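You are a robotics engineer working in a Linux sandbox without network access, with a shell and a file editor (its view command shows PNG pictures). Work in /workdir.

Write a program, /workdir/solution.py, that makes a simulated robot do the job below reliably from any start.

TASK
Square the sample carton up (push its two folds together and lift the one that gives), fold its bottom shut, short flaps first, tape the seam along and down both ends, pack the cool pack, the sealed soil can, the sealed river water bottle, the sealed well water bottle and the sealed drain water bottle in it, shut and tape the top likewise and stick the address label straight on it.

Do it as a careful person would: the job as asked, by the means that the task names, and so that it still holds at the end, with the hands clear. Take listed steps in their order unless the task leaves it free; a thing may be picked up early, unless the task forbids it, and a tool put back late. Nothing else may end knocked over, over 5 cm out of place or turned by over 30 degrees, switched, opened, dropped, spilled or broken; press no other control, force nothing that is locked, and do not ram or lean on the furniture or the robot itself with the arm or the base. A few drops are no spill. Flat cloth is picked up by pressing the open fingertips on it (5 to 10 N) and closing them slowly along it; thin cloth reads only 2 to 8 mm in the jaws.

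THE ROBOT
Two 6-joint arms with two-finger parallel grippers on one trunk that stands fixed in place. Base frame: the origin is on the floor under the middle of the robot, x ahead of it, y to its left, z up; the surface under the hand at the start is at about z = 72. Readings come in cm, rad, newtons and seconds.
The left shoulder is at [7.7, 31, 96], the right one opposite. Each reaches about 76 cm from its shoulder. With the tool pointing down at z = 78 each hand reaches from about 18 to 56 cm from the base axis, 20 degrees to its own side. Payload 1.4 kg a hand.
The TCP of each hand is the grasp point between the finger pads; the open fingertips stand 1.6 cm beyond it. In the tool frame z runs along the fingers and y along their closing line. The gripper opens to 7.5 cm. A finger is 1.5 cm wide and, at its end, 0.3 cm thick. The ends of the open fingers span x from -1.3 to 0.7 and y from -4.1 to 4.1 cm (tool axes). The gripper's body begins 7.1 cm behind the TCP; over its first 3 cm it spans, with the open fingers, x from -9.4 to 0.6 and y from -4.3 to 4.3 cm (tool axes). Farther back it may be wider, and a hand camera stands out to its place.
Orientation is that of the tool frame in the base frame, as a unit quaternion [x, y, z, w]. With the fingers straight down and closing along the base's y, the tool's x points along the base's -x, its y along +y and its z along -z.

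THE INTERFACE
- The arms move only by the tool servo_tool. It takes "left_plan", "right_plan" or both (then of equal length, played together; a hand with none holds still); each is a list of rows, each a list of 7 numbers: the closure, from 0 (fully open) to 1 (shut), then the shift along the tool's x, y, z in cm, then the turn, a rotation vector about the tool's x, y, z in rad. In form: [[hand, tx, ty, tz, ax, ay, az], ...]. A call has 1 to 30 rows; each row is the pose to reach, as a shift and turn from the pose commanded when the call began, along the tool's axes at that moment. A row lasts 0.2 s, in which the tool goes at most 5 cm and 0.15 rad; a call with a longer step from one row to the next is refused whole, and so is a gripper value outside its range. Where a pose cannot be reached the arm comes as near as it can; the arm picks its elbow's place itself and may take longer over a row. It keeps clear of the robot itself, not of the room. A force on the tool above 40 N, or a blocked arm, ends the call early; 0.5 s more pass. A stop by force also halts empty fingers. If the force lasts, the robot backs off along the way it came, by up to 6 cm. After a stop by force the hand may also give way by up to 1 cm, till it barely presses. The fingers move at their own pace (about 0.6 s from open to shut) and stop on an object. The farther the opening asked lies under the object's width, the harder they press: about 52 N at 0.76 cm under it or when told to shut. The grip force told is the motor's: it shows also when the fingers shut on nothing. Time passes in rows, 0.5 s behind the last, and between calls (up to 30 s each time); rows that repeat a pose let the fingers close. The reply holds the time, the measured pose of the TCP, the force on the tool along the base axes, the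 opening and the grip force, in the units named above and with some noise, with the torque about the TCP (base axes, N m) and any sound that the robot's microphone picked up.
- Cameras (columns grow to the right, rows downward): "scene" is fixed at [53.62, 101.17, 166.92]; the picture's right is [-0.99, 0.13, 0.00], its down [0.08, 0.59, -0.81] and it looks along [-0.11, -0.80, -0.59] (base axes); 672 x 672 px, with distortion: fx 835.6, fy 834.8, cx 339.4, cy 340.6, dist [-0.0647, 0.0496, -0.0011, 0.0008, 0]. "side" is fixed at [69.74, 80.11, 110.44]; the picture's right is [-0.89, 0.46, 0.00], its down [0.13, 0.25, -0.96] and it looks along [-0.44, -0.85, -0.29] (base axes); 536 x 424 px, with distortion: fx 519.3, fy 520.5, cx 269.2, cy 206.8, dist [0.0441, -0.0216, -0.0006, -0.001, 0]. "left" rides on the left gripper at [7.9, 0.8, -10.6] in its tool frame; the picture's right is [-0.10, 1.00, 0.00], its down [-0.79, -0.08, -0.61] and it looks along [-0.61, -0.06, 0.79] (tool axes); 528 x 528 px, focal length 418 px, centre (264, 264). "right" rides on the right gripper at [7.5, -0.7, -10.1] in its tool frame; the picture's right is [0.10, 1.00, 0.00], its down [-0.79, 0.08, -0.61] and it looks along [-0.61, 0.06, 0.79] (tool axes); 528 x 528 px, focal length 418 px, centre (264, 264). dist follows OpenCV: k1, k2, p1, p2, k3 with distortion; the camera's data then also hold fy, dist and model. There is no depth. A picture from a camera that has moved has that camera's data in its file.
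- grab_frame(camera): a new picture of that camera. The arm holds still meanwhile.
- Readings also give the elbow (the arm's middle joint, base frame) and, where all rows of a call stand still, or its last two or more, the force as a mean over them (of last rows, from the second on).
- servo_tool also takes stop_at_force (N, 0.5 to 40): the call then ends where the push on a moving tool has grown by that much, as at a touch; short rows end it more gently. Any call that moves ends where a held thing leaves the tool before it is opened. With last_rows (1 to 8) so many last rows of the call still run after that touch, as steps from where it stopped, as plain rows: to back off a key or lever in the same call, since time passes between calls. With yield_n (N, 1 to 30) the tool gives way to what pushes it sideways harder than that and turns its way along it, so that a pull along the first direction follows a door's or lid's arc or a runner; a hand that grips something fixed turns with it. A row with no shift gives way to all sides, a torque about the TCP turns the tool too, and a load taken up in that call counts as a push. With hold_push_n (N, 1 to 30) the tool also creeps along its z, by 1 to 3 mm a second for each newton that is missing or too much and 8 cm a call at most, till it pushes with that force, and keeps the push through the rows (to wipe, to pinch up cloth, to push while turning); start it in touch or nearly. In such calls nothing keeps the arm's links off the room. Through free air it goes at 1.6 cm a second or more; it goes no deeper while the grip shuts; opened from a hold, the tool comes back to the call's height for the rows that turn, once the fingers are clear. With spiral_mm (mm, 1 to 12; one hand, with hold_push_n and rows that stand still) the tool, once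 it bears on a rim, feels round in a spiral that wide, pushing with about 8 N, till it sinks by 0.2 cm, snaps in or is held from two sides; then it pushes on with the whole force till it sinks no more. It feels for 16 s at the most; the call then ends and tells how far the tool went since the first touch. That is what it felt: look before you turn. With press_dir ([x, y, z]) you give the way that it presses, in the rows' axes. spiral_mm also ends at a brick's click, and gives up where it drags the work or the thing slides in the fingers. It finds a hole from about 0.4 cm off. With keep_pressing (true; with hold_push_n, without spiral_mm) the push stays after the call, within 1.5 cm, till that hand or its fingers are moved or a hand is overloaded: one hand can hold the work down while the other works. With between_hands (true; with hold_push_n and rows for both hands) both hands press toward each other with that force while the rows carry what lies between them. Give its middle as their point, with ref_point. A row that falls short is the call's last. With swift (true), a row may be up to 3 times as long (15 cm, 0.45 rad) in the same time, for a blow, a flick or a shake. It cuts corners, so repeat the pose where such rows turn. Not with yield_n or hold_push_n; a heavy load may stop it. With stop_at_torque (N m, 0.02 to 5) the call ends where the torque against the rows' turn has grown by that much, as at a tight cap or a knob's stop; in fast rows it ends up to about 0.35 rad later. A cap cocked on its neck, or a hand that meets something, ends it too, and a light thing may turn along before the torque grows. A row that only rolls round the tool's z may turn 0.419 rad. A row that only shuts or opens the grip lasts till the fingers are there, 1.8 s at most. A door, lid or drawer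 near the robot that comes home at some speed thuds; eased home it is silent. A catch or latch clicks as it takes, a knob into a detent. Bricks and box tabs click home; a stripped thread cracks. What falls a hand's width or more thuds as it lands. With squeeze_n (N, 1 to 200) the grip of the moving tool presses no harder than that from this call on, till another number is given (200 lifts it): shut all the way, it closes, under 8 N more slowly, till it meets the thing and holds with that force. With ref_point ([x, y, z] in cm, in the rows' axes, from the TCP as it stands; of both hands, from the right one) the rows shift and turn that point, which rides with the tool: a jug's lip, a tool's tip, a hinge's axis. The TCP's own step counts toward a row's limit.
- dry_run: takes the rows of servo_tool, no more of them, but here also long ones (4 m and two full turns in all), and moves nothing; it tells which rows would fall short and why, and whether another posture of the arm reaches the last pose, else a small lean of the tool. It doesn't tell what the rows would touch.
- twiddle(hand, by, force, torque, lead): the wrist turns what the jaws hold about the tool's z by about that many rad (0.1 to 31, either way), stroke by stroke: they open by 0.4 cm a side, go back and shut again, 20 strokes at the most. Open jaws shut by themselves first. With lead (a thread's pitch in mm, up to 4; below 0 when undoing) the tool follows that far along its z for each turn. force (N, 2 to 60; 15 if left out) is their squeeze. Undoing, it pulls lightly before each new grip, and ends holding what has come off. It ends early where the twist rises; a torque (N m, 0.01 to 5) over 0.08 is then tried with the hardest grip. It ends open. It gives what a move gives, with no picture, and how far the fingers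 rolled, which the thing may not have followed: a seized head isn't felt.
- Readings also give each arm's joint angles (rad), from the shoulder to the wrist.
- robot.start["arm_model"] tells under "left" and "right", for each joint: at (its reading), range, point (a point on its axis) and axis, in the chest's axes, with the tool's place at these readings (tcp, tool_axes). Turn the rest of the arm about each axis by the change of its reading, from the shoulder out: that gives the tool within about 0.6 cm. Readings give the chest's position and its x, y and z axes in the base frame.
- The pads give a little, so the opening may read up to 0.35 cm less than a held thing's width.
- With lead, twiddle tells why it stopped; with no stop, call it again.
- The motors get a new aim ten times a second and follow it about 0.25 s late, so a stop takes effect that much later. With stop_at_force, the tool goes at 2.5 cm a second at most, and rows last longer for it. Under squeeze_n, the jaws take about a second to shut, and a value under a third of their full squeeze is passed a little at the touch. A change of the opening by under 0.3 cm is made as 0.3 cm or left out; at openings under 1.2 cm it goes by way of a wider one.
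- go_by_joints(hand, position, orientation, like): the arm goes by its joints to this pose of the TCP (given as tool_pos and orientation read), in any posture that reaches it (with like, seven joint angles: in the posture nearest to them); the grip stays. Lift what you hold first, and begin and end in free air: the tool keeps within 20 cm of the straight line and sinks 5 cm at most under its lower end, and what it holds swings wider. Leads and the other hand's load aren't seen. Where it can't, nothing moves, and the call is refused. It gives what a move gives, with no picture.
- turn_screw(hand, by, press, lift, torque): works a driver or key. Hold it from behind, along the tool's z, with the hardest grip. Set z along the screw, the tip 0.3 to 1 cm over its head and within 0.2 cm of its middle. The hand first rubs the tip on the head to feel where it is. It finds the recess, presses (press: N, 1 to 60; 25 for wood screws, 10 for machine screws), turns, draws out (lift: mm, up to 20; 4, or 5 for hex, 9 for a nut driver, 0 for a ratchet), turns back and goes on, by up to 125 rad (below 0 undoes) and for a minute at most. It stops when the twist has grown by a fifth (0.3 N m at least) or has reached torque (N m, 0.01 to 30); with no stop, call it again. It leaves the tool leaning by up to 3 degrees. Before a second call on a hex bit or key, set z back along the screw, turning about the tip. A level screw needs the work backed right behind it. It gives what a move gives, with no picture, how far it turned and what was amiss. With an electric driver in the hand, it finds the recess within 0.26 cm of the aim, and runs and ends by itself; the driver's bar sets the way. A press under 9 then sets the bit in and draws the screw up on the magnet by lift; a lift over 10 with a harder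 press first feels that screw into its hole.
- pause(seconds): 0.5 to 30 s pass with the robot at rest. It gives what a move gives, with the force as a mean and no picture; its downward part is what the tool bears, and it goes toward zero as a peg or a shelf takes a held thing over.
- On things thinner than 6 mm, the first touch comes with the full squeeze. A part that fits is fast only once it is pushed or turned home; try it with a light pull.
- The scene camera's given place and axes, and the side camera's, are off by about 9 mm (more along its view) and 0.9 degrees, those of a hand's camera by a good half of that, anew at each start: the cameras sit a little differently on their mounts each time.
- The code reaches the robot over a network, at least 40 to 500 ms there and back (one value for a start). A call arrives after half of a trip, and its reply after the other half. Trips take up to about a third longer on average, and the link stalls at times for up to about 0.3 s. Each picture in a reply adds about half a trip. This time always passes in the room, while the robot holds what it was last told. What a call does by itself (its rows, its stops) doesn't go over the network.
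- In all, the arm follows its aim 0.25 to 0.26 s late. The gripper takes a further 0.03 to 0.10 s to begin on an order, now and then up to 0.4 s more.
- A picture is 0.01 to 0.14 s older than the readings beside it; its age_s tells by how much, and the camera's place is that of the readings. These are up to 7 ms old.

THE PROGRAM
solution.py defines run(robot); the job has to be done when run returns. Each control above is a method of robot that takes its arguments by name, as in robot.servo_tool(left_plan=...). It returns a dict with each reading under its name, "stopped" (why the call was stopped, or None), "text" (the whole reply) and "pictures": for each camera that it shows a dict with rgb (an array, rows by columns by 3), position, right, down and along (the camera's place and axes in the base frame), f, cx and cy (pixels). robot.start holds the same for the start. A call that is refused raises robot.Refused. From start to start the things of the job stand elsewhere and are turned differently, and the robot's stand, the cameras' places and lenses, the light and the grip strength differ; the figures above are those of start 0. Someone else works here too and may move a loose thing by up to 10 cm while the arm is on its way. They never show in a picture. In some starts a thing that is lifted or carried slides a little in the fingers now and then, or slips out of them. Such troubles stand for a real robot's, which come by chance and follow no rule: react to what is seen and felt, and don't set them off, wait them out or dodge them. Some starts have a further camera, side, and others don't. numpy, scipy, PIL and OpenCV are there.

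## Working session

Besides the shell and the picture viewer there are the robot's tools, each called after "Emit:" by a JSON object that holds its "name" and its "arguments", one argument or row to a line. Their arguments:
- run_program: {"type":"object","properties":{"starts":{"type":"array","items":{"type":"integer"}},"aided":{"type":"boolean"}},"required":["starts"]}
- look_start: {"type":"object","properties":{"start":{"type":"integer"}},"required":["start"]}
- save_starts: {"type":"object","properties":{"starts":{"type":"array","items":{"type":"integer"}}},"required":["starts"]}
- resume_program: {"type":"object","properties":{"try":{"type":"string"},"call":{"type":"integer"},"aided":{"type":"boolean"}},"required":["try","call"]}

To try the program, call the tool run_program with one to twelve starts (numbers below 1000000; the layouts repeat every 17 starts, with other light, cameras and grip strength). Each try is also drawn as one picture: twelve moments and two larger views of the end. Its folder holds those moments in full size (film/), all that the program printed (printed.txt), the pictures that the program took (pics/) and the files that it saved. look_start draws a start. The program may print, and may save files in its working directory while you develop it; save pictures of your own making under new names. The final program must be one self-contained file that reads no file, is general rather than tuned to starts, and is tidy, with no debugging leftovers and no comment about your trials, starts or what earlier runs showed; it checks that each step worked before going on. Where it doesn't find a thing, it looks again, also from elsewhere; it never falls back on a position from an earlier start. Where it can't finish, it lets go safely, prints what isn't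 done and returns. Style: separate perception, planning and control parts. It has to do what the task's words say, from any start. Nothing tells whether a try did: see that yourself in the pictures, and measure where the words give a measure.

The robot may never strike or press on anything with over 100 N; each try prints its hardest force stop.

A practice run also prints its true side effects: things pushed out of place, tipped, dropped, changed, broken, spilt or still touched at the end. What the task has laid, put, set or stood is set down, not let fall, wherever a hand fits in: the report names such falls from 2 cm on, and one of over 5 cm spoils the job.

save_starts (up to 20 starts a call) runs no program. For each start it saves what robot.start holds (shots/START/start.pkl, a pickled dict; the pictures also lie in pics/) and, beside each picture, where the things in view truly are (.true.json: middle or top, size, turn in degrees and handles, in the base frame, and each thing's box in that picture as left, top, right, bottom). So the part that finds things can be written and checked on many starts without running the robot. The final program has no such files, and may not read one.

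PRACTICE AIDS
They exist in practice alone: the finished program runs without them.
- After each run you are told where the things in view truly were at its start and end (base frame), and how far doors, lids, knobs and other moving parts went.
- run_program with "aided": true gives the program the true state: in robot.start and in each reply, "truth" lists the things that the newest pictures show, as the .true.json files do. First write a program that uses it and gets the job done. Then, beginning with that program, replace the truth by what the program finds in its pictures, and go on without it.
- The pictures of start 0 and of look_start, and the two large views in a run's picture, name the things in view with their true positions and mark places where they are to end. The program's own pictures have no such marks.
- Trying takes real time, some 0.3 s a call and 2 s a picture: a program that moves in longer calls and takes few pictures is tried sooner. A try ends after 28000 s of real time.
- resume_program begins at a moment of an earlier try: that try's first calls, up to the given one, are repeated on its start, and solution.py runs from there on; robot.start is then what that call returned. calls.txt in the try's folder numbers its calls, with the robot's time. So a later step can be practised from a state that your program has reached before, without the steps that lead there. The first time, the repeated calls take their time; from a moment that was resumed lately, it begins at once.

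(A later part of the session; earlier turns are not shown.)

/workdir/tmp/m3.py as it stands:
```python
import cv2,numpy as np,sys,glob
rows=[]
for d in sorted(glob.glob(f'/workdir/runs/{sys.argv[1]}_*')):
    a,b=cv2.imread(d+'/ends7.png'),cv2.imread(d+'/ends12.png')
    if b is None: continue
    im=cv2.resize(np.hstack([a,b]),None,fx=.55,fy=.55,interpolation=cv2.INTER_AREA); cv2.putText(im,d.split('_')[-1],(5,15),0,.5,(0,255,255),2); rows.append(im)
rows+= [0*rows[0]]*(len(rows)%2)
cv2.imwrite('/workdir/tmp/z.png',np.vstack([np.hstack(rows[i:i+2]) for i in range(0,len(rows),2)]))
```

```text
truly, at the end (base frame, cm): sample carton middle [48.5, -12.7, 77.2], turned -60.0 degrees; cool pack middle [41.7, -16.4, 73.9], turned 122.0 degrees; sample carton inside top [41.4, -16.8, 72.8], turned -60.0 degrees; sealed soil can middle [43.1, -16.8, 76.7], turned 11.0 degrees; sealed river water bottle middle [36.4, -9.2, 76.5], turned -13.0 degrees; sealed well water bottle middle [46.4, -24.9, 76.5], turned 119.0 degrees; sealed drain water bottle middle [37.0, -20.0, 76.1], turned 163.0 degrees; address label middle [43.8, -14.8, 82.5], turned -150.0 degrees; carton leaflet middle [31.6, -64.1, 85.3], turned -135.0 degrees; sample carton right top flap middle [45.3, -23.4, 81.9], turned to 89.9 degrees (shut 90.0, open 0.0)
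truly, parts that move: sample carton left wall turns from 90 (shut) to 0 (open) degrees: 2 at the start, 2 to 118.3 on the way, 89.8 at the end; sample carton left top flap turns from 90 (shut) to 0 (open) degrees: 0 at the start, -0.7 to 104.3 on the way, 89.9 at the end; sample carton front top flap turns from 90 (shut) to 0 (open) degrees: 0 at the start, -30.3 to 90.3 on the way, 90.2 at the end; sample carton left bottom flap turns from 90 (shut) to 0 (open) degrees: 0 at the start, -0.7 to 116.3 on the way, 89.7 at the end; sample carton front bottom flap turns from 90 (shut) to 0 (open) degrees: 0 at the start, -3.8 to 90.3 on the way, 90 at the end; sample carton back wall turns from 90 (shut) to 0 (open) degrees: 178 at the start, 61.7 to 178 on the way, 90.2 at the end; sample carton back top flap turns from 90 (shut) to 0 (open) degrees: 0 at the start, 0 to 90.3 on the way, 89.7 at the end; sample carton back bottom flap turns from 90 (shut) to 0 (open) degrees: 0 at the start, -2.7 to 90.3 on the way, 90 at the end

start 128: the program ran to its end; ended at 1853 s after 732 calls; force stops 0; side effects: sealed drain water bottle was let fall 4 cm into its place; picture: runs/146_start128/film.png
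truly, at the start (base frame, cm): sample carton middle [44.1, 6.8, 72.2], turned -81.0 degrees; cool pack middle [52.5, 51.9, 73.2], turned -161.0 degrees; sample carton inside top [39.7, 6.1, 80.3], turned -81.0 degrees; sealed soil can middle [40.6, 45.8, 73.6], turned -148.0 degrees; sealed river water bottle middle [35.0, 25.3, 75.8], turned 110.0 degrees; sealed well water bottle middle [45.4, 22.9, 75.8], turned 15.0 degrees; sealed drain water bottle middle [31.4, 45.3, 75.8], turned -11.0 degrees; address label middle [58.7, 37.9, 79.5], turned -81.0 degrees; sample carton left bottom flap middle [34.9, 8.8, 72.8], turned to 0.0 degrees (shut 90.0, open 0.0); sample carton front bottom flap middle [35.1, 5.3, 72.2], turned to 0.0 degrees (shut 90.0, open 0.0); sample carton back bottom flap middle [37.7, -10.5, 73.1], turned to 0.0 degrees (shut 90.0, open 0.0); sample carton left wall middle [43.5, 10.2, 72.8], turned to 2.0 degrees (shut 90.0, open 0.0); sample carton right bottom flap middle [38.6, -13.9, 72.5], turned to -0.0 degrees (shut 90.0, open 0.0); sample carton back wall middle [46.7, -9.0, 73.1], turned to 178.0 degrees (shut 90.0, open 0.0); sample carton left top flap middle [52.2, 11.6, 72.8], turned to 0.0 degrees (shut 90.0, open 0.0); sample carton right wall middle [47.2, -12.5, 72.5], turned to 2.0 degrees (shut 90.0, open 0.0)
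truly, at the end (base frame, cm): sample carton middle [50.6, -10.2, 77.2], turned -59.0 degrees; cool pack middle [43.5, -13.7, 73.9], turned 123.0 degrees; sample carton inside top [43.6, -14.4, 72.8], turned -59.0 degrees; sealed soil can middle [43.9, -14.2, 76.7], turned 33.0 degrees; sealed river water bottle middle [37.7, -6.8, 76.5], turned 92.0 degrees; sealed well water bottle middle [48.1, -22.3, 76.5], turned -6.0 degrees; sealed drain water bottle middle [44.1, -5.1, 74.7], turned 30.0 degrees; address label middle [47.0, -12.1, 82.5], turned -147.0 degrees; collection vial middle [37.8, -68.5, 77.3], turned -90.0 degrees; collection vial middle [37.8, -72.5, 77.3], turned -90.0 degrees; sample carton right top flap middle [47.4, -21.0, 81.9], turned to 90.0 degrees (shut 90.0, open 0.0); red tape gun middle [48.2, -33.2, 74.9], turned 8.0 degrees; collection vial middle [37.8, -76.5, 77.3], turned -90.0 degrees; sample carton right wall middle [49.5, -24.5, 77.2], turned to 89.8 degrees (shut 90.0, open 0.0)
truly, parts that move: sample carton left bottom flap turns from 90 (shut) to 0 (open) degrees: 0 at the start, 0 to 152.3 on the way, 89.7 at the end; sample carton front bottom flap turns from 90 (shut) to 0 (open) degrees: 0 at the start, -4.9 to 90.3 on the way, 90 at the end; sample carton back bottom flap turns from 90 (shut) to 0 (open) degrees: 0 at the start, -5.2 to 90.3 on the way, 90 at the end; sample carton left wall turns from 90 (shut) to 0 (open) degrees: 2 at the start, 2 to 116.7 on the way, 89.8 at the end; sample carton right bottom flap turns from 90 (shut) to 0 (open) degrees: -0 at the start, -0.7 to 119.2 on the way, 89.7 at the end; sample carton back wall turns from 90 (shut) to 0 (open) degrees: 178 at the start, 63.3 to 178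 on the way, 90.2 at the end; sample carton left top flap turns from 90 (shut) to 0 (open) degrees: 0 at the start, -7.4 to 110.7 on the way, 90 at the end; sample carton right wall turns from 90 (shut) to 0 (open) degrees: 2 at the start, 2 to 116.7 on the way, 89.8 at the end

start 129: the program ran to its end; ended at 2052 s after 852 calls; force stops 0; side effects: none; picture: runs/146_start129/film.png
truly, at the start (base frame, cm): sample carton middle [32.7, 1.4, 72.2], turned -129.0 degrees; cool pack middle [57.2, 12.3, 73.2], turned 104.0 degrees; sample carton inside top [29.3, 4.1, 80.3], turned -129.0 degrees; sealed soil can middle [56.0, 30.0, 73.6], turned 163.0 degrees; sealed river water bottle middle [67.8, 25.4, 75.8], turned -154.0 degrees; sealed well water bottle middle [50.9, 24.3, 75.8], turned 56.0 degrees; sealed drain water bottle middle [76.7, 12.3, 75.8], turned 37.0 degrees; address label middle [65.0, -4.1, 79.5], turned -162.0 degrees; sample carton back top flap middle [29.8, -16.8, 73.1], turned to 0.0 degrees (shut 90.0, open 0.0); sample carton back wall middle [22.7, -11.1, 73.1], turned to 178.0 degrees (shut 90.0, open 0.0); sample carton front top flap middle [39.9, -4.4, 72.2], turned to 0.0 degrees (shut 90.0, open 0.0); sample carton left top flap middle [41.8, -1.4, 72.8], turned to 0.0 degrees (shut 90.0, open 0.0); sample carton left wall middle [34.9, 4.1, 72.8], turned to 2.0 degrees (shut 90.0, open 0.0); sample carton back bottom flap middle [15.6, -5.4, 73.1], turned to 0.0 degrees (shut 90.0, open 0.0); sample carton front bottom flap middle [25.6, 7.1, 72.2], turned to 0.0 degrees (shut 90.0, open 0.0); sample carton left bottom flap middle [28.1, 9.6, 72.8], turned to 0.0 degrees (shut 90.0, open 0.0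)
truly, at the end (base frame, cm): sample carton middle [47.3, -4.8, 77.2], turned -51.0 degrees; cool pack middle [40.9, -8.8, 73.9], turned 131.0 degrees; sample carton inside top [40.9, -9.9, 72.8], turned -51.0 degrees; sealed soil can middle [41.0, -9.4, 76.7], turned 92.0 degrees; sealed river water bottle middle [34.8, -2.6, 76.5], turned -104.0 degrees; sealed well water bottle middle [46.7, -17.2, 76.5], turned 3.0 degrees; sealed drain water bottle middle [36.4, -13.9, 76.1], turned -153.0 degrees; address label middle [43.0, -7.7, 82.5], turned -139.0 degrees; carton leaflet middle [36.3, -51.6, 85.3], turned -135.0 degrees
truly, parts that move: sample carton back top flap turns from 90 (shut) to 0 (open) degrees: 0 at the start, -0.2 to 90.3 on the way, 89.8 at the end; sample carton back wall turns from 90 (shut) to 0 (open) degrees: 178 at the start, 55.6 to 178 on the way, 90.2 at the end; sample carton front top flap turns from 90 (shut) to 0 (open) degrees: 0 at the start, -37.8 to 90.3 on the way, 90.3 at the end; sample carton left top flap turns from 90 (shut) to 0 (open) degrees: 0 at the start, 0 to 106.7 on the way, 90 at the end; sample carton left wall turns from 90 (shut) to 0 (open) degrees: 2 at the start, 2 to 124.4 on the way, 89.8 at the end; sample carton back bottom flap turns from 90 (shut) to 0 (open) degrees: 0 at the start, -3.6 to 90.3 on the way, 90 at the end; sample carton front bottom flap turns from 90 (shut) to 0 (open) degrees: 0 at the start, -4.4 to 90.3 on the way, 90 at the end; sample carton left bottom flap turns from 90 (shut) to 0 (open) degrees: 0 at the start, 0 to 133.5 on the way, 89.7 at the end

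start 131: the program ran to its end; ended at 2365 s after 912 calls; force stops 0; side effects: none; picture: runs/146_start131/film.png
truly, at the start (base frame, cm): sample carton middle [40.5, -7.4, 72.2], turned -156.0 degrees; cool pack middle [53.7, 4.9, 73.2], turned -45.0 degrees; sample carton inside top [38.7, -3.3, 80.3], turned -156.0 degrees; sealed soil can middle [57.4, 33.5, 73.6], turned 19.0 degrees; sealed river water bottle middle [62.1, 23.0, 75.8], turned -84.0 degrees; sealed well water bottle middle [43.4, 17.2, 75.8], turned 102.0 degrees; sealed drain water bottle middle [66.7, 16.1, 75.8], turned -12.0 degrees; address label middle [69.5, 0.9, 79.5], turned -128.0 degrees; sample carton back bottom flap middle [22.2, -5.5, 73.1], turned to 0.0 degrees (shut 90.0, open 0.0); sample carton back wall middle [25.9, -13.9, 73.1], turned to 178.0 degrees (shut 90.0, open 0.0); sample carton right bottom flap middle [19.1, -7.3, 72.5], turned to -0.0 degrees (shut 90.0, open 0.0); sample carton front bottom flap middle [36.8, 0.9, 72.2], turned to 0.0 degrees (shut 90.0, open 0.0); sample carton left bottom flap middle [40.2, 2.0, 72.8], turned to 0.0 degrees (shut 90.0, open 0.0); sample carton back top flap middle [29.5, -22.2, 73.1], turned to 0.0 degrees (shut 90.0, open 0.0); sample carton left wall middle [43.7, -6.0, 72.8], turned to 2.0 degrees (shut 90.0, open 0.0); sample carton front top flap middle [44.2, -15.8, 72.2], turned to 0.0 degrees (shut 90.0, open 0.0)
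truly, at the end (base frame, cm): sample carton middle [34.2, -11.5, 85.1], turned -39.0 degrees; cool pack middle [62.0, -22.1, 73.2], turned 21.0 degrees; sample carton inside top [39.4, -5.1, 89.6], turned -39.0 degrees; sealed soil can middle [57.4, 33.5, 73.6], turned 19.0 degrees; sealed river water bottle middle [62.1, 23.0, 75.8], turned -84.0 degrees; sealed well water bottle middle [58.9, 39.9, 75.8], turned 102.0 degrees; sealed drain water bottle middle [66.7, 16.1, 75.8], turned -12.0 degrees; address label middle [69.5, 0.9, 79.5], turned -128.0 degrees; carton leaflet middle [39.3, -49.5, 85.3], turned -135.0 degrees
truly, parts that move: sample carton back bottom flap turns from 90 (shut) to 0 (open) degrees: 0 at the start, -5.8 to 90.3 on the way, 90.2 at the end; sample carton back wall turns from 90 (shut) to 0 (open) degrees: 178 at the start, 60.1 to 178 on the way, 92.4 at the end; sample carton right bottom flap turns from 90 (shut) to 0 (open) degrees: -0 at the start, -0.8 to 114.1 on the way, 90 at the end; sample carton front bottom flap turns from 90 (shut) to 0 (open) degrees: 0 at the start, -15.5 to 90.3 on the way, 90.3 at the end; sample carton left bottom flap turns from 90 (shut) to 0 (open) degrees: 0 at the start, 0 to 138.3 on the way, 90 at the end; sample carton back top flap turns from 90 (shut) to 0 (open) degrees: 0 at the start, -0.3 to 1.5 on the way, 0.5 at the end; sample carton left wall turns from 90 (shut) to 0 (open) degrees: 2 at the start, 2 to 119.9 on the way, 87.6 at the end; sample carton front top flap turns from 90 (shut) to 0 (open) degrees: 0 at the start, -0.7 to 3.1 on the way, 1.1 at the end

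start 133: the program ran to its end; ended at 1934 s after 812 calls; force stops 0; side effects: none; picture: runs/146_start133/film.png
truly, at the start (base frame, cm): sample carton middle [40.2, -4.4, 72.2], turned -128.0 degrees; cool pack middle [51.7, 11.2, 73.2], turned -14.0 degrees; sample carton inside top [36.7, -1.7, 80.3], turned -128.0 degrees; sealed soil can middle [66.8, 9.0, 73.6], turned 129.0 degrees; sealed river water bottle middle [61.5, 3.1, 75.8], turned -127.0 degrees; sealed well water bottle middle [69.4, 21.5, 75.8], turned 56.0 degrees; sealed drain water bottle middle [60.2, 20.8, 75.8], turned -73.0 degrees; address label middle [67.0, -9.7, 79.5], turned -141.0 degrees; sample carton back wall middle [30.3, -17.0, 73.1], turned to 178.0 degrees (shut 90.0, open 0.0); sample carton back bottom flap middle [23.1, -11.4, 73.1], turned to 0.0 degrees (shut 90.0, open 0.0); sample carton back top flap middle [37.5, -22.7, 73.1], turned to 0.0 degrees (shut 90.0, open 0.0); sample carton right top flap middle [35.0, -25.2, 72.5], turned to -0.0 degrees (shut 90.0, open 0.0); sample carton front bottom flap middle [33.0, 1.2, 72.2], turned to 0.0 degrees (shut 90.0, open 0.0); sample carton left wall middle [42.3, -1.7, 72.8], turned to 2.0 degrees (shut 90.0, open 0.0); sample carton left bottom flap middle [35.4, 3.7, 72.8], turned to 0.0 degrees (shut 90.0, open 0.0); sample carton front top flap middle [47.4, -10.1, 72.2], turned to 0.0 degrees (shut 90.0, open 0.0)
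truly, at the end (base frame, cm): sample carton middle [50.3, -9.4, 77.2], turned -59.0 degrees; cool pack middle [43.0, -12.2, 73.9], turned 122.0 degrees; sample carton inside top [43.3, -13.6, 72.8], turned -59.0 degrees; sealed soil can middle [43.1, -13.3, 76.7], turned -150.0 degrees; sealed river water bottle middle [38.5, -5.3, 76.5], turned -141.0 degrees; sealed well water bottle middle [47.9, -21.9, 76.5], turned -102.0 degrees; sealed drain water bottle middle [38.1, -16.4, 76.1], turned 94.0 degrees; address label middle [46.3, -11.1, 82.5], turned -147.0 degrees; carton leaflet middle [46.8, -56.1, 85.3], turned -133.0 degrees; red tape gun middle [14.6, -47.1, 74.9], turned -31.0 degrees; sample carton right top flap middle [47.2, -20.1, 81.9], turned to 90.0 degrees (shut 90.0, open 0.0)
truly, parts that move: sample carton back wall turns from 90 (shut) to 0 (open) degrees: 178 at the start, 63.7 to 178 on the way, 90.2 at the end; sample carton back bottom flap turns from 90 (shut) to 0 (open) degrees: 0 at the start, -7.6 to 90.3 on the way, 90 at the end; sample carton back top flap turns from 90 (shut) to 0 (open) degrees: 0 at the start, 0 to 90.3 on the way, 89.8 at the end; sample carton right top flap turns from 90 (shut) to 0 (open) degrees: -0 at the start, -0 to 107.7 on the way, 90 at the end; sample carton front bottom flap turns from 90 (shut) to 0 (open) degrees: 0 at the start, -3.7 to 90.3 on the way, 90 at the end; sample carton left wall turns from 90 (shut) to 0 (open) degrees: 2 at the start, 2 to 116.3 on the way, 89.8 at the end; sample carton left bottom flap turns from 90 (shut) to 0 (open) degrees: 0 at the start, 0 to 136.1 on the way, 89.7 at the end; sample carton front top flap turns from 90 (shut) to 0 (open) degrees: 0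 at the start, -12.4 to 90.3 on the way, 90.3 at the end

start 135: the program ran to its end; ended at 1822 s after 721 calls; force stops 0; side effects: none; picture: runs/146_start135/film.png
truly, at the start (base frame, cm): sample carton middle [32.5, -26.8, 72.2], turned -164.0 degrees; cool pack middle [40.4, -4.4, 73.2], turned -159.0 degrees; sample carton inside top [31.3, -22.5, 80.3], turned -164.0 degrees; sealed soil can middle [58.6, 8.6, 73.6], turned -2.0 degrees; sealed river water bottle middle [53.4, -2.9, 75.8], turned -11.0 degrees; sealed well water bottle middle [48.3, 11.4, 75.8], turned 51.0 degrees; sealed drain water bottle middle [65.2, 0.4, 75.8], turned 105.0 degrees; address label middle [58.2, -15.4, 79.5], turned -120.0 degrees; sample carton left wall middle [35.9, -25.8, 72.8], turned to 2.0 degrees (shut 90.0, open 0.0); sample carton left bottom flap middle [33.6, -17.4, 72.8], turned to 0.0 degrees (shut 90.0, open 0.0); sample carton front bottom flap middle [30.1, -18.0, 72.2], turned to 0.0 degrees (shut 90.0, open 0.0); sample carton left top flap middle [38.3, -34.3, 72.8], turned to 0.0 degrees (shut 90.0, open 0.0); sample carton front top flap middle [35.0, -35.6, 72.2], turned to 0.0 degrees (shut 90.0, open 0.0); sample carton back wall middle [17.1, -31.1, 73.1], turned to 178.0 degrees (shut 90.0, open 0.0); sample carton back bottom flap middle [14.7, -22.3, 73.1], turned to 0.0 degrees (shut 90.0, open 0.0); sample carton back top flap middle [19.6, -39.9, 73.1], turned to 0.0 degrees (shut 90.0, open 0.0)
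truly, at the end (base frame, cm): sample carton middle [47.7, -16.6, 77.2], turned -61.0 degrees; cool pack middle [40.9, -19.7, 73.9], turned 121.0 degrees; sample carton inside top [40.6, -20.6, 72.8], turned -61.0 degrees; sealed soil can middle [41.0, -20.5, 76.7], turned -104.0 degrees; sealed river water bottle middle [36.0, -12.2, 76.5], turned 129.0 degrees; sealed well water bottle middle [45.5, -28.7, 76.5], turned 91.0 degrees; sealed drain water bottle middle [35.5, -23.1, 76.1], turned -107.0 degrees; address label middle [43.4, -18.1, 82.5], turned -150.0 degrees; carton leaflet middle [31.6, -71.2, 85.3], turned -135.0 degrees; sample carton right top flap middle [44.3, -27.2, 81.9], turned to 89.9 degrees (shut 90.0, open 0.0); sample carton back top flap middle [37.0, -22.6, 82.3], turned to 89.8 degrees (shut 90.0, open 0.0); sample carton right wall middle [46.3, -30.8, 77.2], turned to 89.8 degrees (shut 90.0, open 0.0); sample carton back wall middle [33.4, -24.6, 77.2], turned to 90.2 degrees (shut 90.0, open 0.0); sample carton front top flap middle [44.2, -18.6, 82.3], turned to 90.2 degrees (shut 90.0, open 0.0)
truly, parts that move: sample carton left wall turns from 90 (shut) to 0 (open) degrees: 2 at the start, 2 to 119.9 on the way, 89.8 at the end; sample carton left bottom flap turns from 90 (shut) to 0 (open) degrees: 0 at the start, -0.2 to 137.3 on the way, 89.7 at the end; sample carton front bottom flap turns from 90 (shut) to 0 (open) degrees: 0 at the start, -5.1 to 90.3 on the way, 90 at the end; sample carton left top flap turns from 90 (shut) to 0 (open) degrees: 0 at the start, -0.7 to 103.8 on the way, 89.9 at the end; sample carton front top flap turns from 90 (shut) to 0 (open) degrees: 0 at the start, -33.5 to 90.3 on the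 way, 90.2 at the end; sample carton back wall turns from 90 (shut) to 0 (open) degrees: 178 at the start, 60.1 to 178 on the way, 90.2 at the end; sample carton back bottom flap turns from 90 (shut) to 0 (open) degrees: 0 at the start, -1.4 to 90.3 on the way, 90 at the end; sample carton back top flap turns from 90 (shut) to 0 (open) degrees: 0 at the start, -1.3 to 90.3 on the way, 89.8 at the end
```

```bash
cd /workdir; for s in 119 120 121 122 124 126 127 128 129 131 133 135; do echo "--- $s"; grep -hE "^(Setback|Trying|Not done|The carton|MOVED|Traceback)" runs/146_start$s/log.txt | cut -c1-150; done; python3 tmp/m3.py 146
```

```text
--- 119
Setback while trying to fold the long top flaps: stopped in row 12 (left hand): the held thing left the tool; the commanded pose is now the measured o
The carton is packed, taped and labelled.
--- 120
Setback while trying to fold the long top flaps: a long flap is not in the fingers
The carton is packed, taped and labelled.
--- 121
The carton is packed, taped and labelled.
--- 122
The carton is packed, taped and labelled.
--- 124
Trying again: the cool pack is not in the fingers
Trying again: stopped in row 5 (right hand): the held thing left the tool; the commanded pose is now the measured one
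Trying again: stopped in row 7 (right hand): the held thing left the tool; the commanded pose is now the measured one
Setback while trying to fold the long top flaps: a long flap is not in the fingers
The carton is packed, taped and labelled.
--- 126
Trying again: the soil can is not in the fingers
Setback while trying to fold the short top flaps: a short flap does not stay folded
Setback while trying to fold the long top flaps: a long flap is not in the fingers
Setback while trying to tape the top: a long flap has slipped from under the fingers
Setback while trying to tape the top: stopped in row 7 (right hand): the force on the tool passed its limit at 40 N (the readings are from after the s
Setback while trying to tape the top: a long flap has slipped from under the fingers
Setback while trying to tape the top: a long flap has slipped from under the fingers
Setback while trying to tape the top: a long flap has slipped from under the fingers
Setback while trying to tape the top: a long flap has slipped from under the fingers
Not done: tape the top; take the label; stick the label on; put the tape gun back
--- 127
Setback while trying to make room: the tape gun is not where it was
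Trying again: the soil can is not in the fingers
Trying again: the river water bottle is not where it was
Trying again: the river water bottle is not where it was
Trying again: the river water bottle is not where it was
Trying again: the river water bottle is not where it was
The carton is packed, taped and labelled.
--- 128
Trying again: stopped in row 7 (left hand): the held thing left the tool; the commanded pose is now the measured one
Trying again: the drain water bottle is not where it was
The carton is packed, taped and labelled.
--- 129
Trying again: the cool pack is not in the fingers
Setback while trying to fold the long top flaps: stopped in row 10 (left hand): the held thing left the tool; the commanded pose is now the measured o
The carton is packed, taped and labelled.
--- 131
MOVED well water bottle [ 8.7 -3.1 -0. ] False
Setback while trying to make room: no way to move the cool pack
Setback while trying to make room: no way to move the cool pack
Setback while trying to tape the bottom: the tape does not take
Setback while trying to tape the bottom: the tape does not take
Setback while trying to tape the bottom: the arm cannot go there
Setback while trying to tape the bottom: the arm cannot go there
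Setback while trying to tape the bottom: the arm cannot go there
Setback while trying to tape the bottom: the tape does not take
Not done: tape the bottom; turn the box over; pack the samples; fold the short top flaps; fold the long top flaps; tape the top; take the label; stick
--- 133
Trying again: the river water bottle is not where it was
The carton is packed, taped and labelled.
--- 135
Setback while trying to fold the long top flaps: a long flap is not in the fingers
The carton is packed, taped and labelled.[ WARN:0@0.068] global loadsave.cpp:275 findDecoder imread_('/workdir/runs/146_start126/ends12.png'): can't open/read file: check file path/integrity
[ WARN:0@0.095] global loadsave.cpp:275 findDecoder imread_('/workdir/runs/146_start131/ends7.png'): can't open/read file: check file path/integrity
[ WARN:0@0.095] global loadsave.cpp:275 findDecoder imread_('/workdir/runs/146_start131/ends12.png'): can't open/read file: check file path/integrity
```

View /workdir/tmp/z.png

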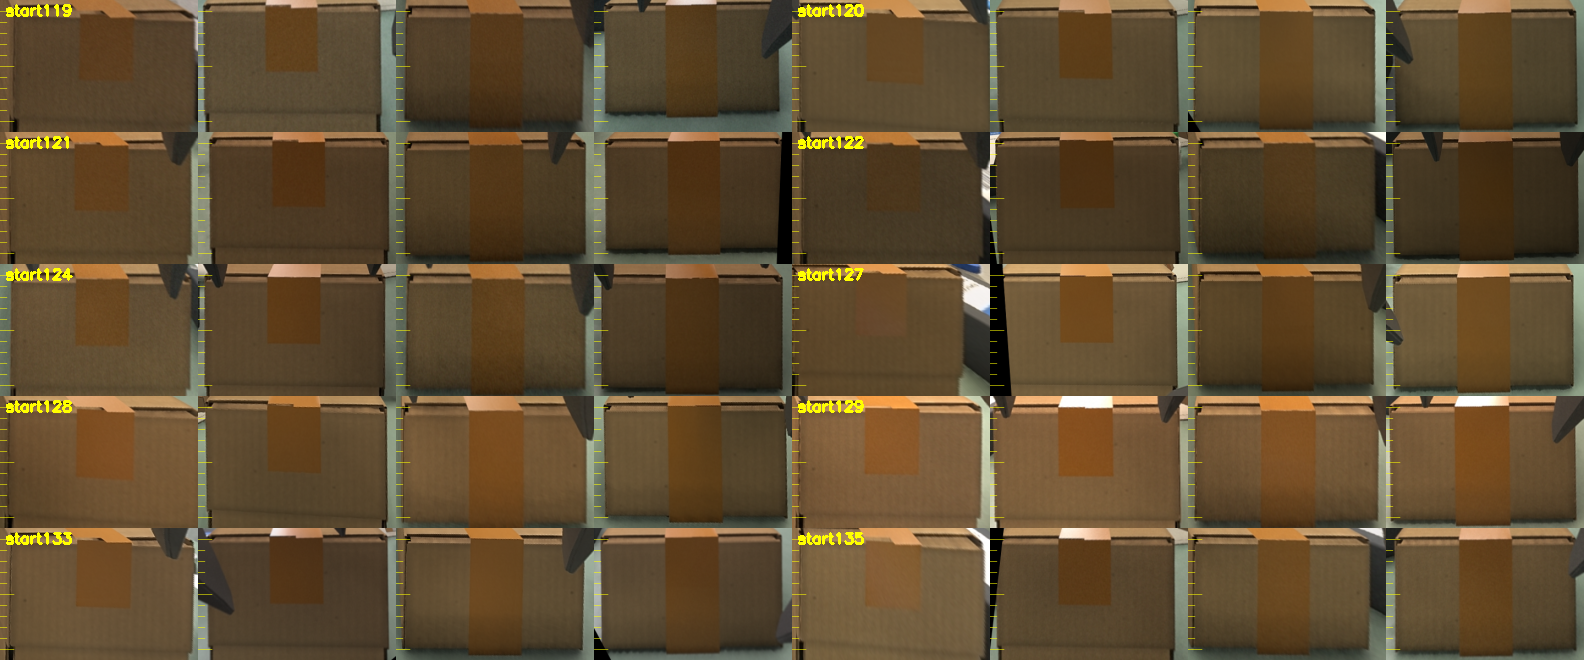

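```bash
cd /workdir; grep -nE "^==|Setback|Trying|carry|MOVED" runs/146_start126/log.txt | cut -c1-160 | tail -40; echo; grep -nE "^==|Setback|Trying|carry|MOVED|^F " runs/146_start131/log.txt | cut -c1-160
```

```text
26:== checkpoint 44 1 find everything on the table  cpu=17 t=113
41:== checkpoint 60 2 make room  cpu=58 t=192
83:== checkpoint 98 3 square the carton up  cpu=2 t=279
94:== checkpoint 110 4 stand it up  cpu=1 t=312
180:== checkpoint 167 5 fold the short bottom flaps  cpu=2 t=426
220:== checkpoint 197 6 fold the long bottom flaps  cpu=1 t=499
313:== checkpoint 300 7 tape the bottom  cpu=7 t=763
346:== checkpoint 332 8 turn the box over  cpu=2 t=839
347:carry cool pack left 110 0.0 332 [30. 10. 72.] 40 1.5 False
361:carry cool pack right 90 0.0 40 [39.2 -9.3 72.9] -59.37099148710658 1.5 True
377:carry soil can left 90 0.0 100 [30. 16. 72.] 20 1.9 False
390:carry soil can right 90 0.0 320 [38.9 -9.5 75.2] -59.37099148710658 1.8 True
396:Trying again: the soil can is not in the fingers
401:carry soil can right 90 0.0 160 [38.9 -9.5 75.2] -59.37099148710658 1.8 True
416:carry river water bottle left 100 0.0 100 [34. 12. 72.] 40 2.1 False
429:carry river water bottle right 110 0.0 160 [33.8 -1.8 72.7] -59.37099148710658 2.1 True
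444:carry well water bottle left 90 0.0 0 [32. 14. 72.] 0 2.0 False
457:carry well water bottle right 110 0.0 160 [ 43.2 -17.7  72.7] 120.62900851289342 2.0 True
471:carry drain water bottle left 40 0.0 0 [24.  8. 72.] 240 1.3 False
487:carry drain water bottle right 90 0.0 20 [ 33.8 -12.5  72.7] 15.62900851289342 1.4 True
505:== checkpoint 502 9 pack the samples  cpu=23 t=1266
583:Setback while trying to fold the short top flaps: a short flap does not stay folded
633:== checkpoint 598 10 fold the short top flaps  cpu=5 t=1454
663:Setback while trying to fold the long top flaps: a long flap is not in the fingers
698:== checkpoint 652 11 fold the long top flaps  cpu=3 t=1591
713:Setback while trying to tape the top: a long flap has slipped from under the fingers
755:Setback while trying to tape the top: stopped in row 7 (right hand): the force on the tool passed its limit at 40 N (the readings are from after the stop); 
796:Setback while trying to tape the top: a long flap has slipped from under the fingers
818:Setback while trying to tape the top: a long flap has slipped from under the fingers
840:Setback while trying to tape the top: a long flap has slipped from under the fingers
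861:Setback while trying to tape the top: a long flap has slipped from under the fingers
863:== checkpoint 852 11 tape the top FAILED cpu=14 t=2051
888:== checkpoint 881 end t=2116

26:== checkpoint 44 1 find everything on the table  cpu=17 t=117
52:MOVED well water bottle [ 8.7 -3.1 -0. ] False
53:carry cool pack left 72 0.0 313 [38. 12. 72.] 0 1.2 False
56:carry well water bottle left 64 0.0 0 [60. 38. 72.] 0 1.6 True
69:carry cool pack left 80 0.0 312 [38. 14. 72.] 40 0.1 False
72:carry cool pack left 72 0.0 313 [42. 14. 72.] 20 1.3 False
74:carry cool pack left 80 0.0 312 [34. 12. 72.] 40 0.0 False
76:carry cool pack left 72 0.0 312 [42. 14. 72.] 20 1.1 False
78:carry cool pack left 80 0.0 312 [38. 14. 72.] 40 0.1 False
80:carry cool pack left 72 0.0 313 [42. 14. 72.] 20 1.2 False
82:Setback while trying to make room: no way to move the cool pack
93:carry cool pack left 80 0.0 313 [38. 14. 72.] 40 0.3 False
97:carry cool pack left 72 0.0 313 [38. 14. 72.] 40 1.4 False
99:carry cool pack left 80 0.0 312 [38. 14. 72.] 40 0.4 False
101:carry cool pack left 72 0.0 313 [38. 14. 72.] 40 1.5 False
104:carry cool pack left 80 0.0 313 [36. 14. 72.] 40 0.5 False
106:carry cool pack left 72 0.0 313 [38. 14. 72.] 40 1.5 False
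108:carry cool pack left 80 0.0 313 [38. 14. 72.] 40 0.4 False
110:carry cool pack left 72 0.0 312 [38. 14. 72.] 40 1.4 False
113:Setback while trying to make room: no way to move the cool pack
124:carry cool pack left 80 0.0 313 [36. 14. 72.] 40 0.3 False
127:carry cool pack left 72 0.0 312 [38. 14. 72.] 20 1.0 False
130:carry cool pack left 80 0.0 313 [36. 14. 72.] 40 0.2 False
132:carry cool pack left 72 0.0 313 [38. 14. 72.] 40 1.4 False
146:carry cool pack right 72 0.0 40 [ 60. -24.  72.] 20 1.5 True
164:F [  40.   -4. -105.] W [ 40.  -8. -52.] gun [ 12.2 -52.2 424.9] [ 10.4 -36.5 321.7]
166:== checkpoint 218 2 make room  cpu=168 t=565
209:== checkpoint 258 3 square the carton up  cpu=2 t=665
226:== checkpoint 271 4 stand it up  cpu=1 t=702
310:== checkpoint 326 5 fold the short bottom flaps  cpu=2 t=817
349:== checkpoint 356 6 fold the long bottom flaps  cpu=1 t=898
402:Setback while trying to tape the bottom: the tape does not take
492:Setback while trying to tape the bottom: the tape does not take
586:Setback while trying to tape the bottom: the arm cannot go there
656:Setback while trying to tape the bottom: the arm cannot go there
740:Setback while trying to tape the bottom: the arm cannot go there
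809:Setback while trying to tape the bottom: the tape does not take
811:== checkpoint 873 6 tape the bottom FAILED cpu=83 t=2265
847:== checkpoint 912 end t=2365
```

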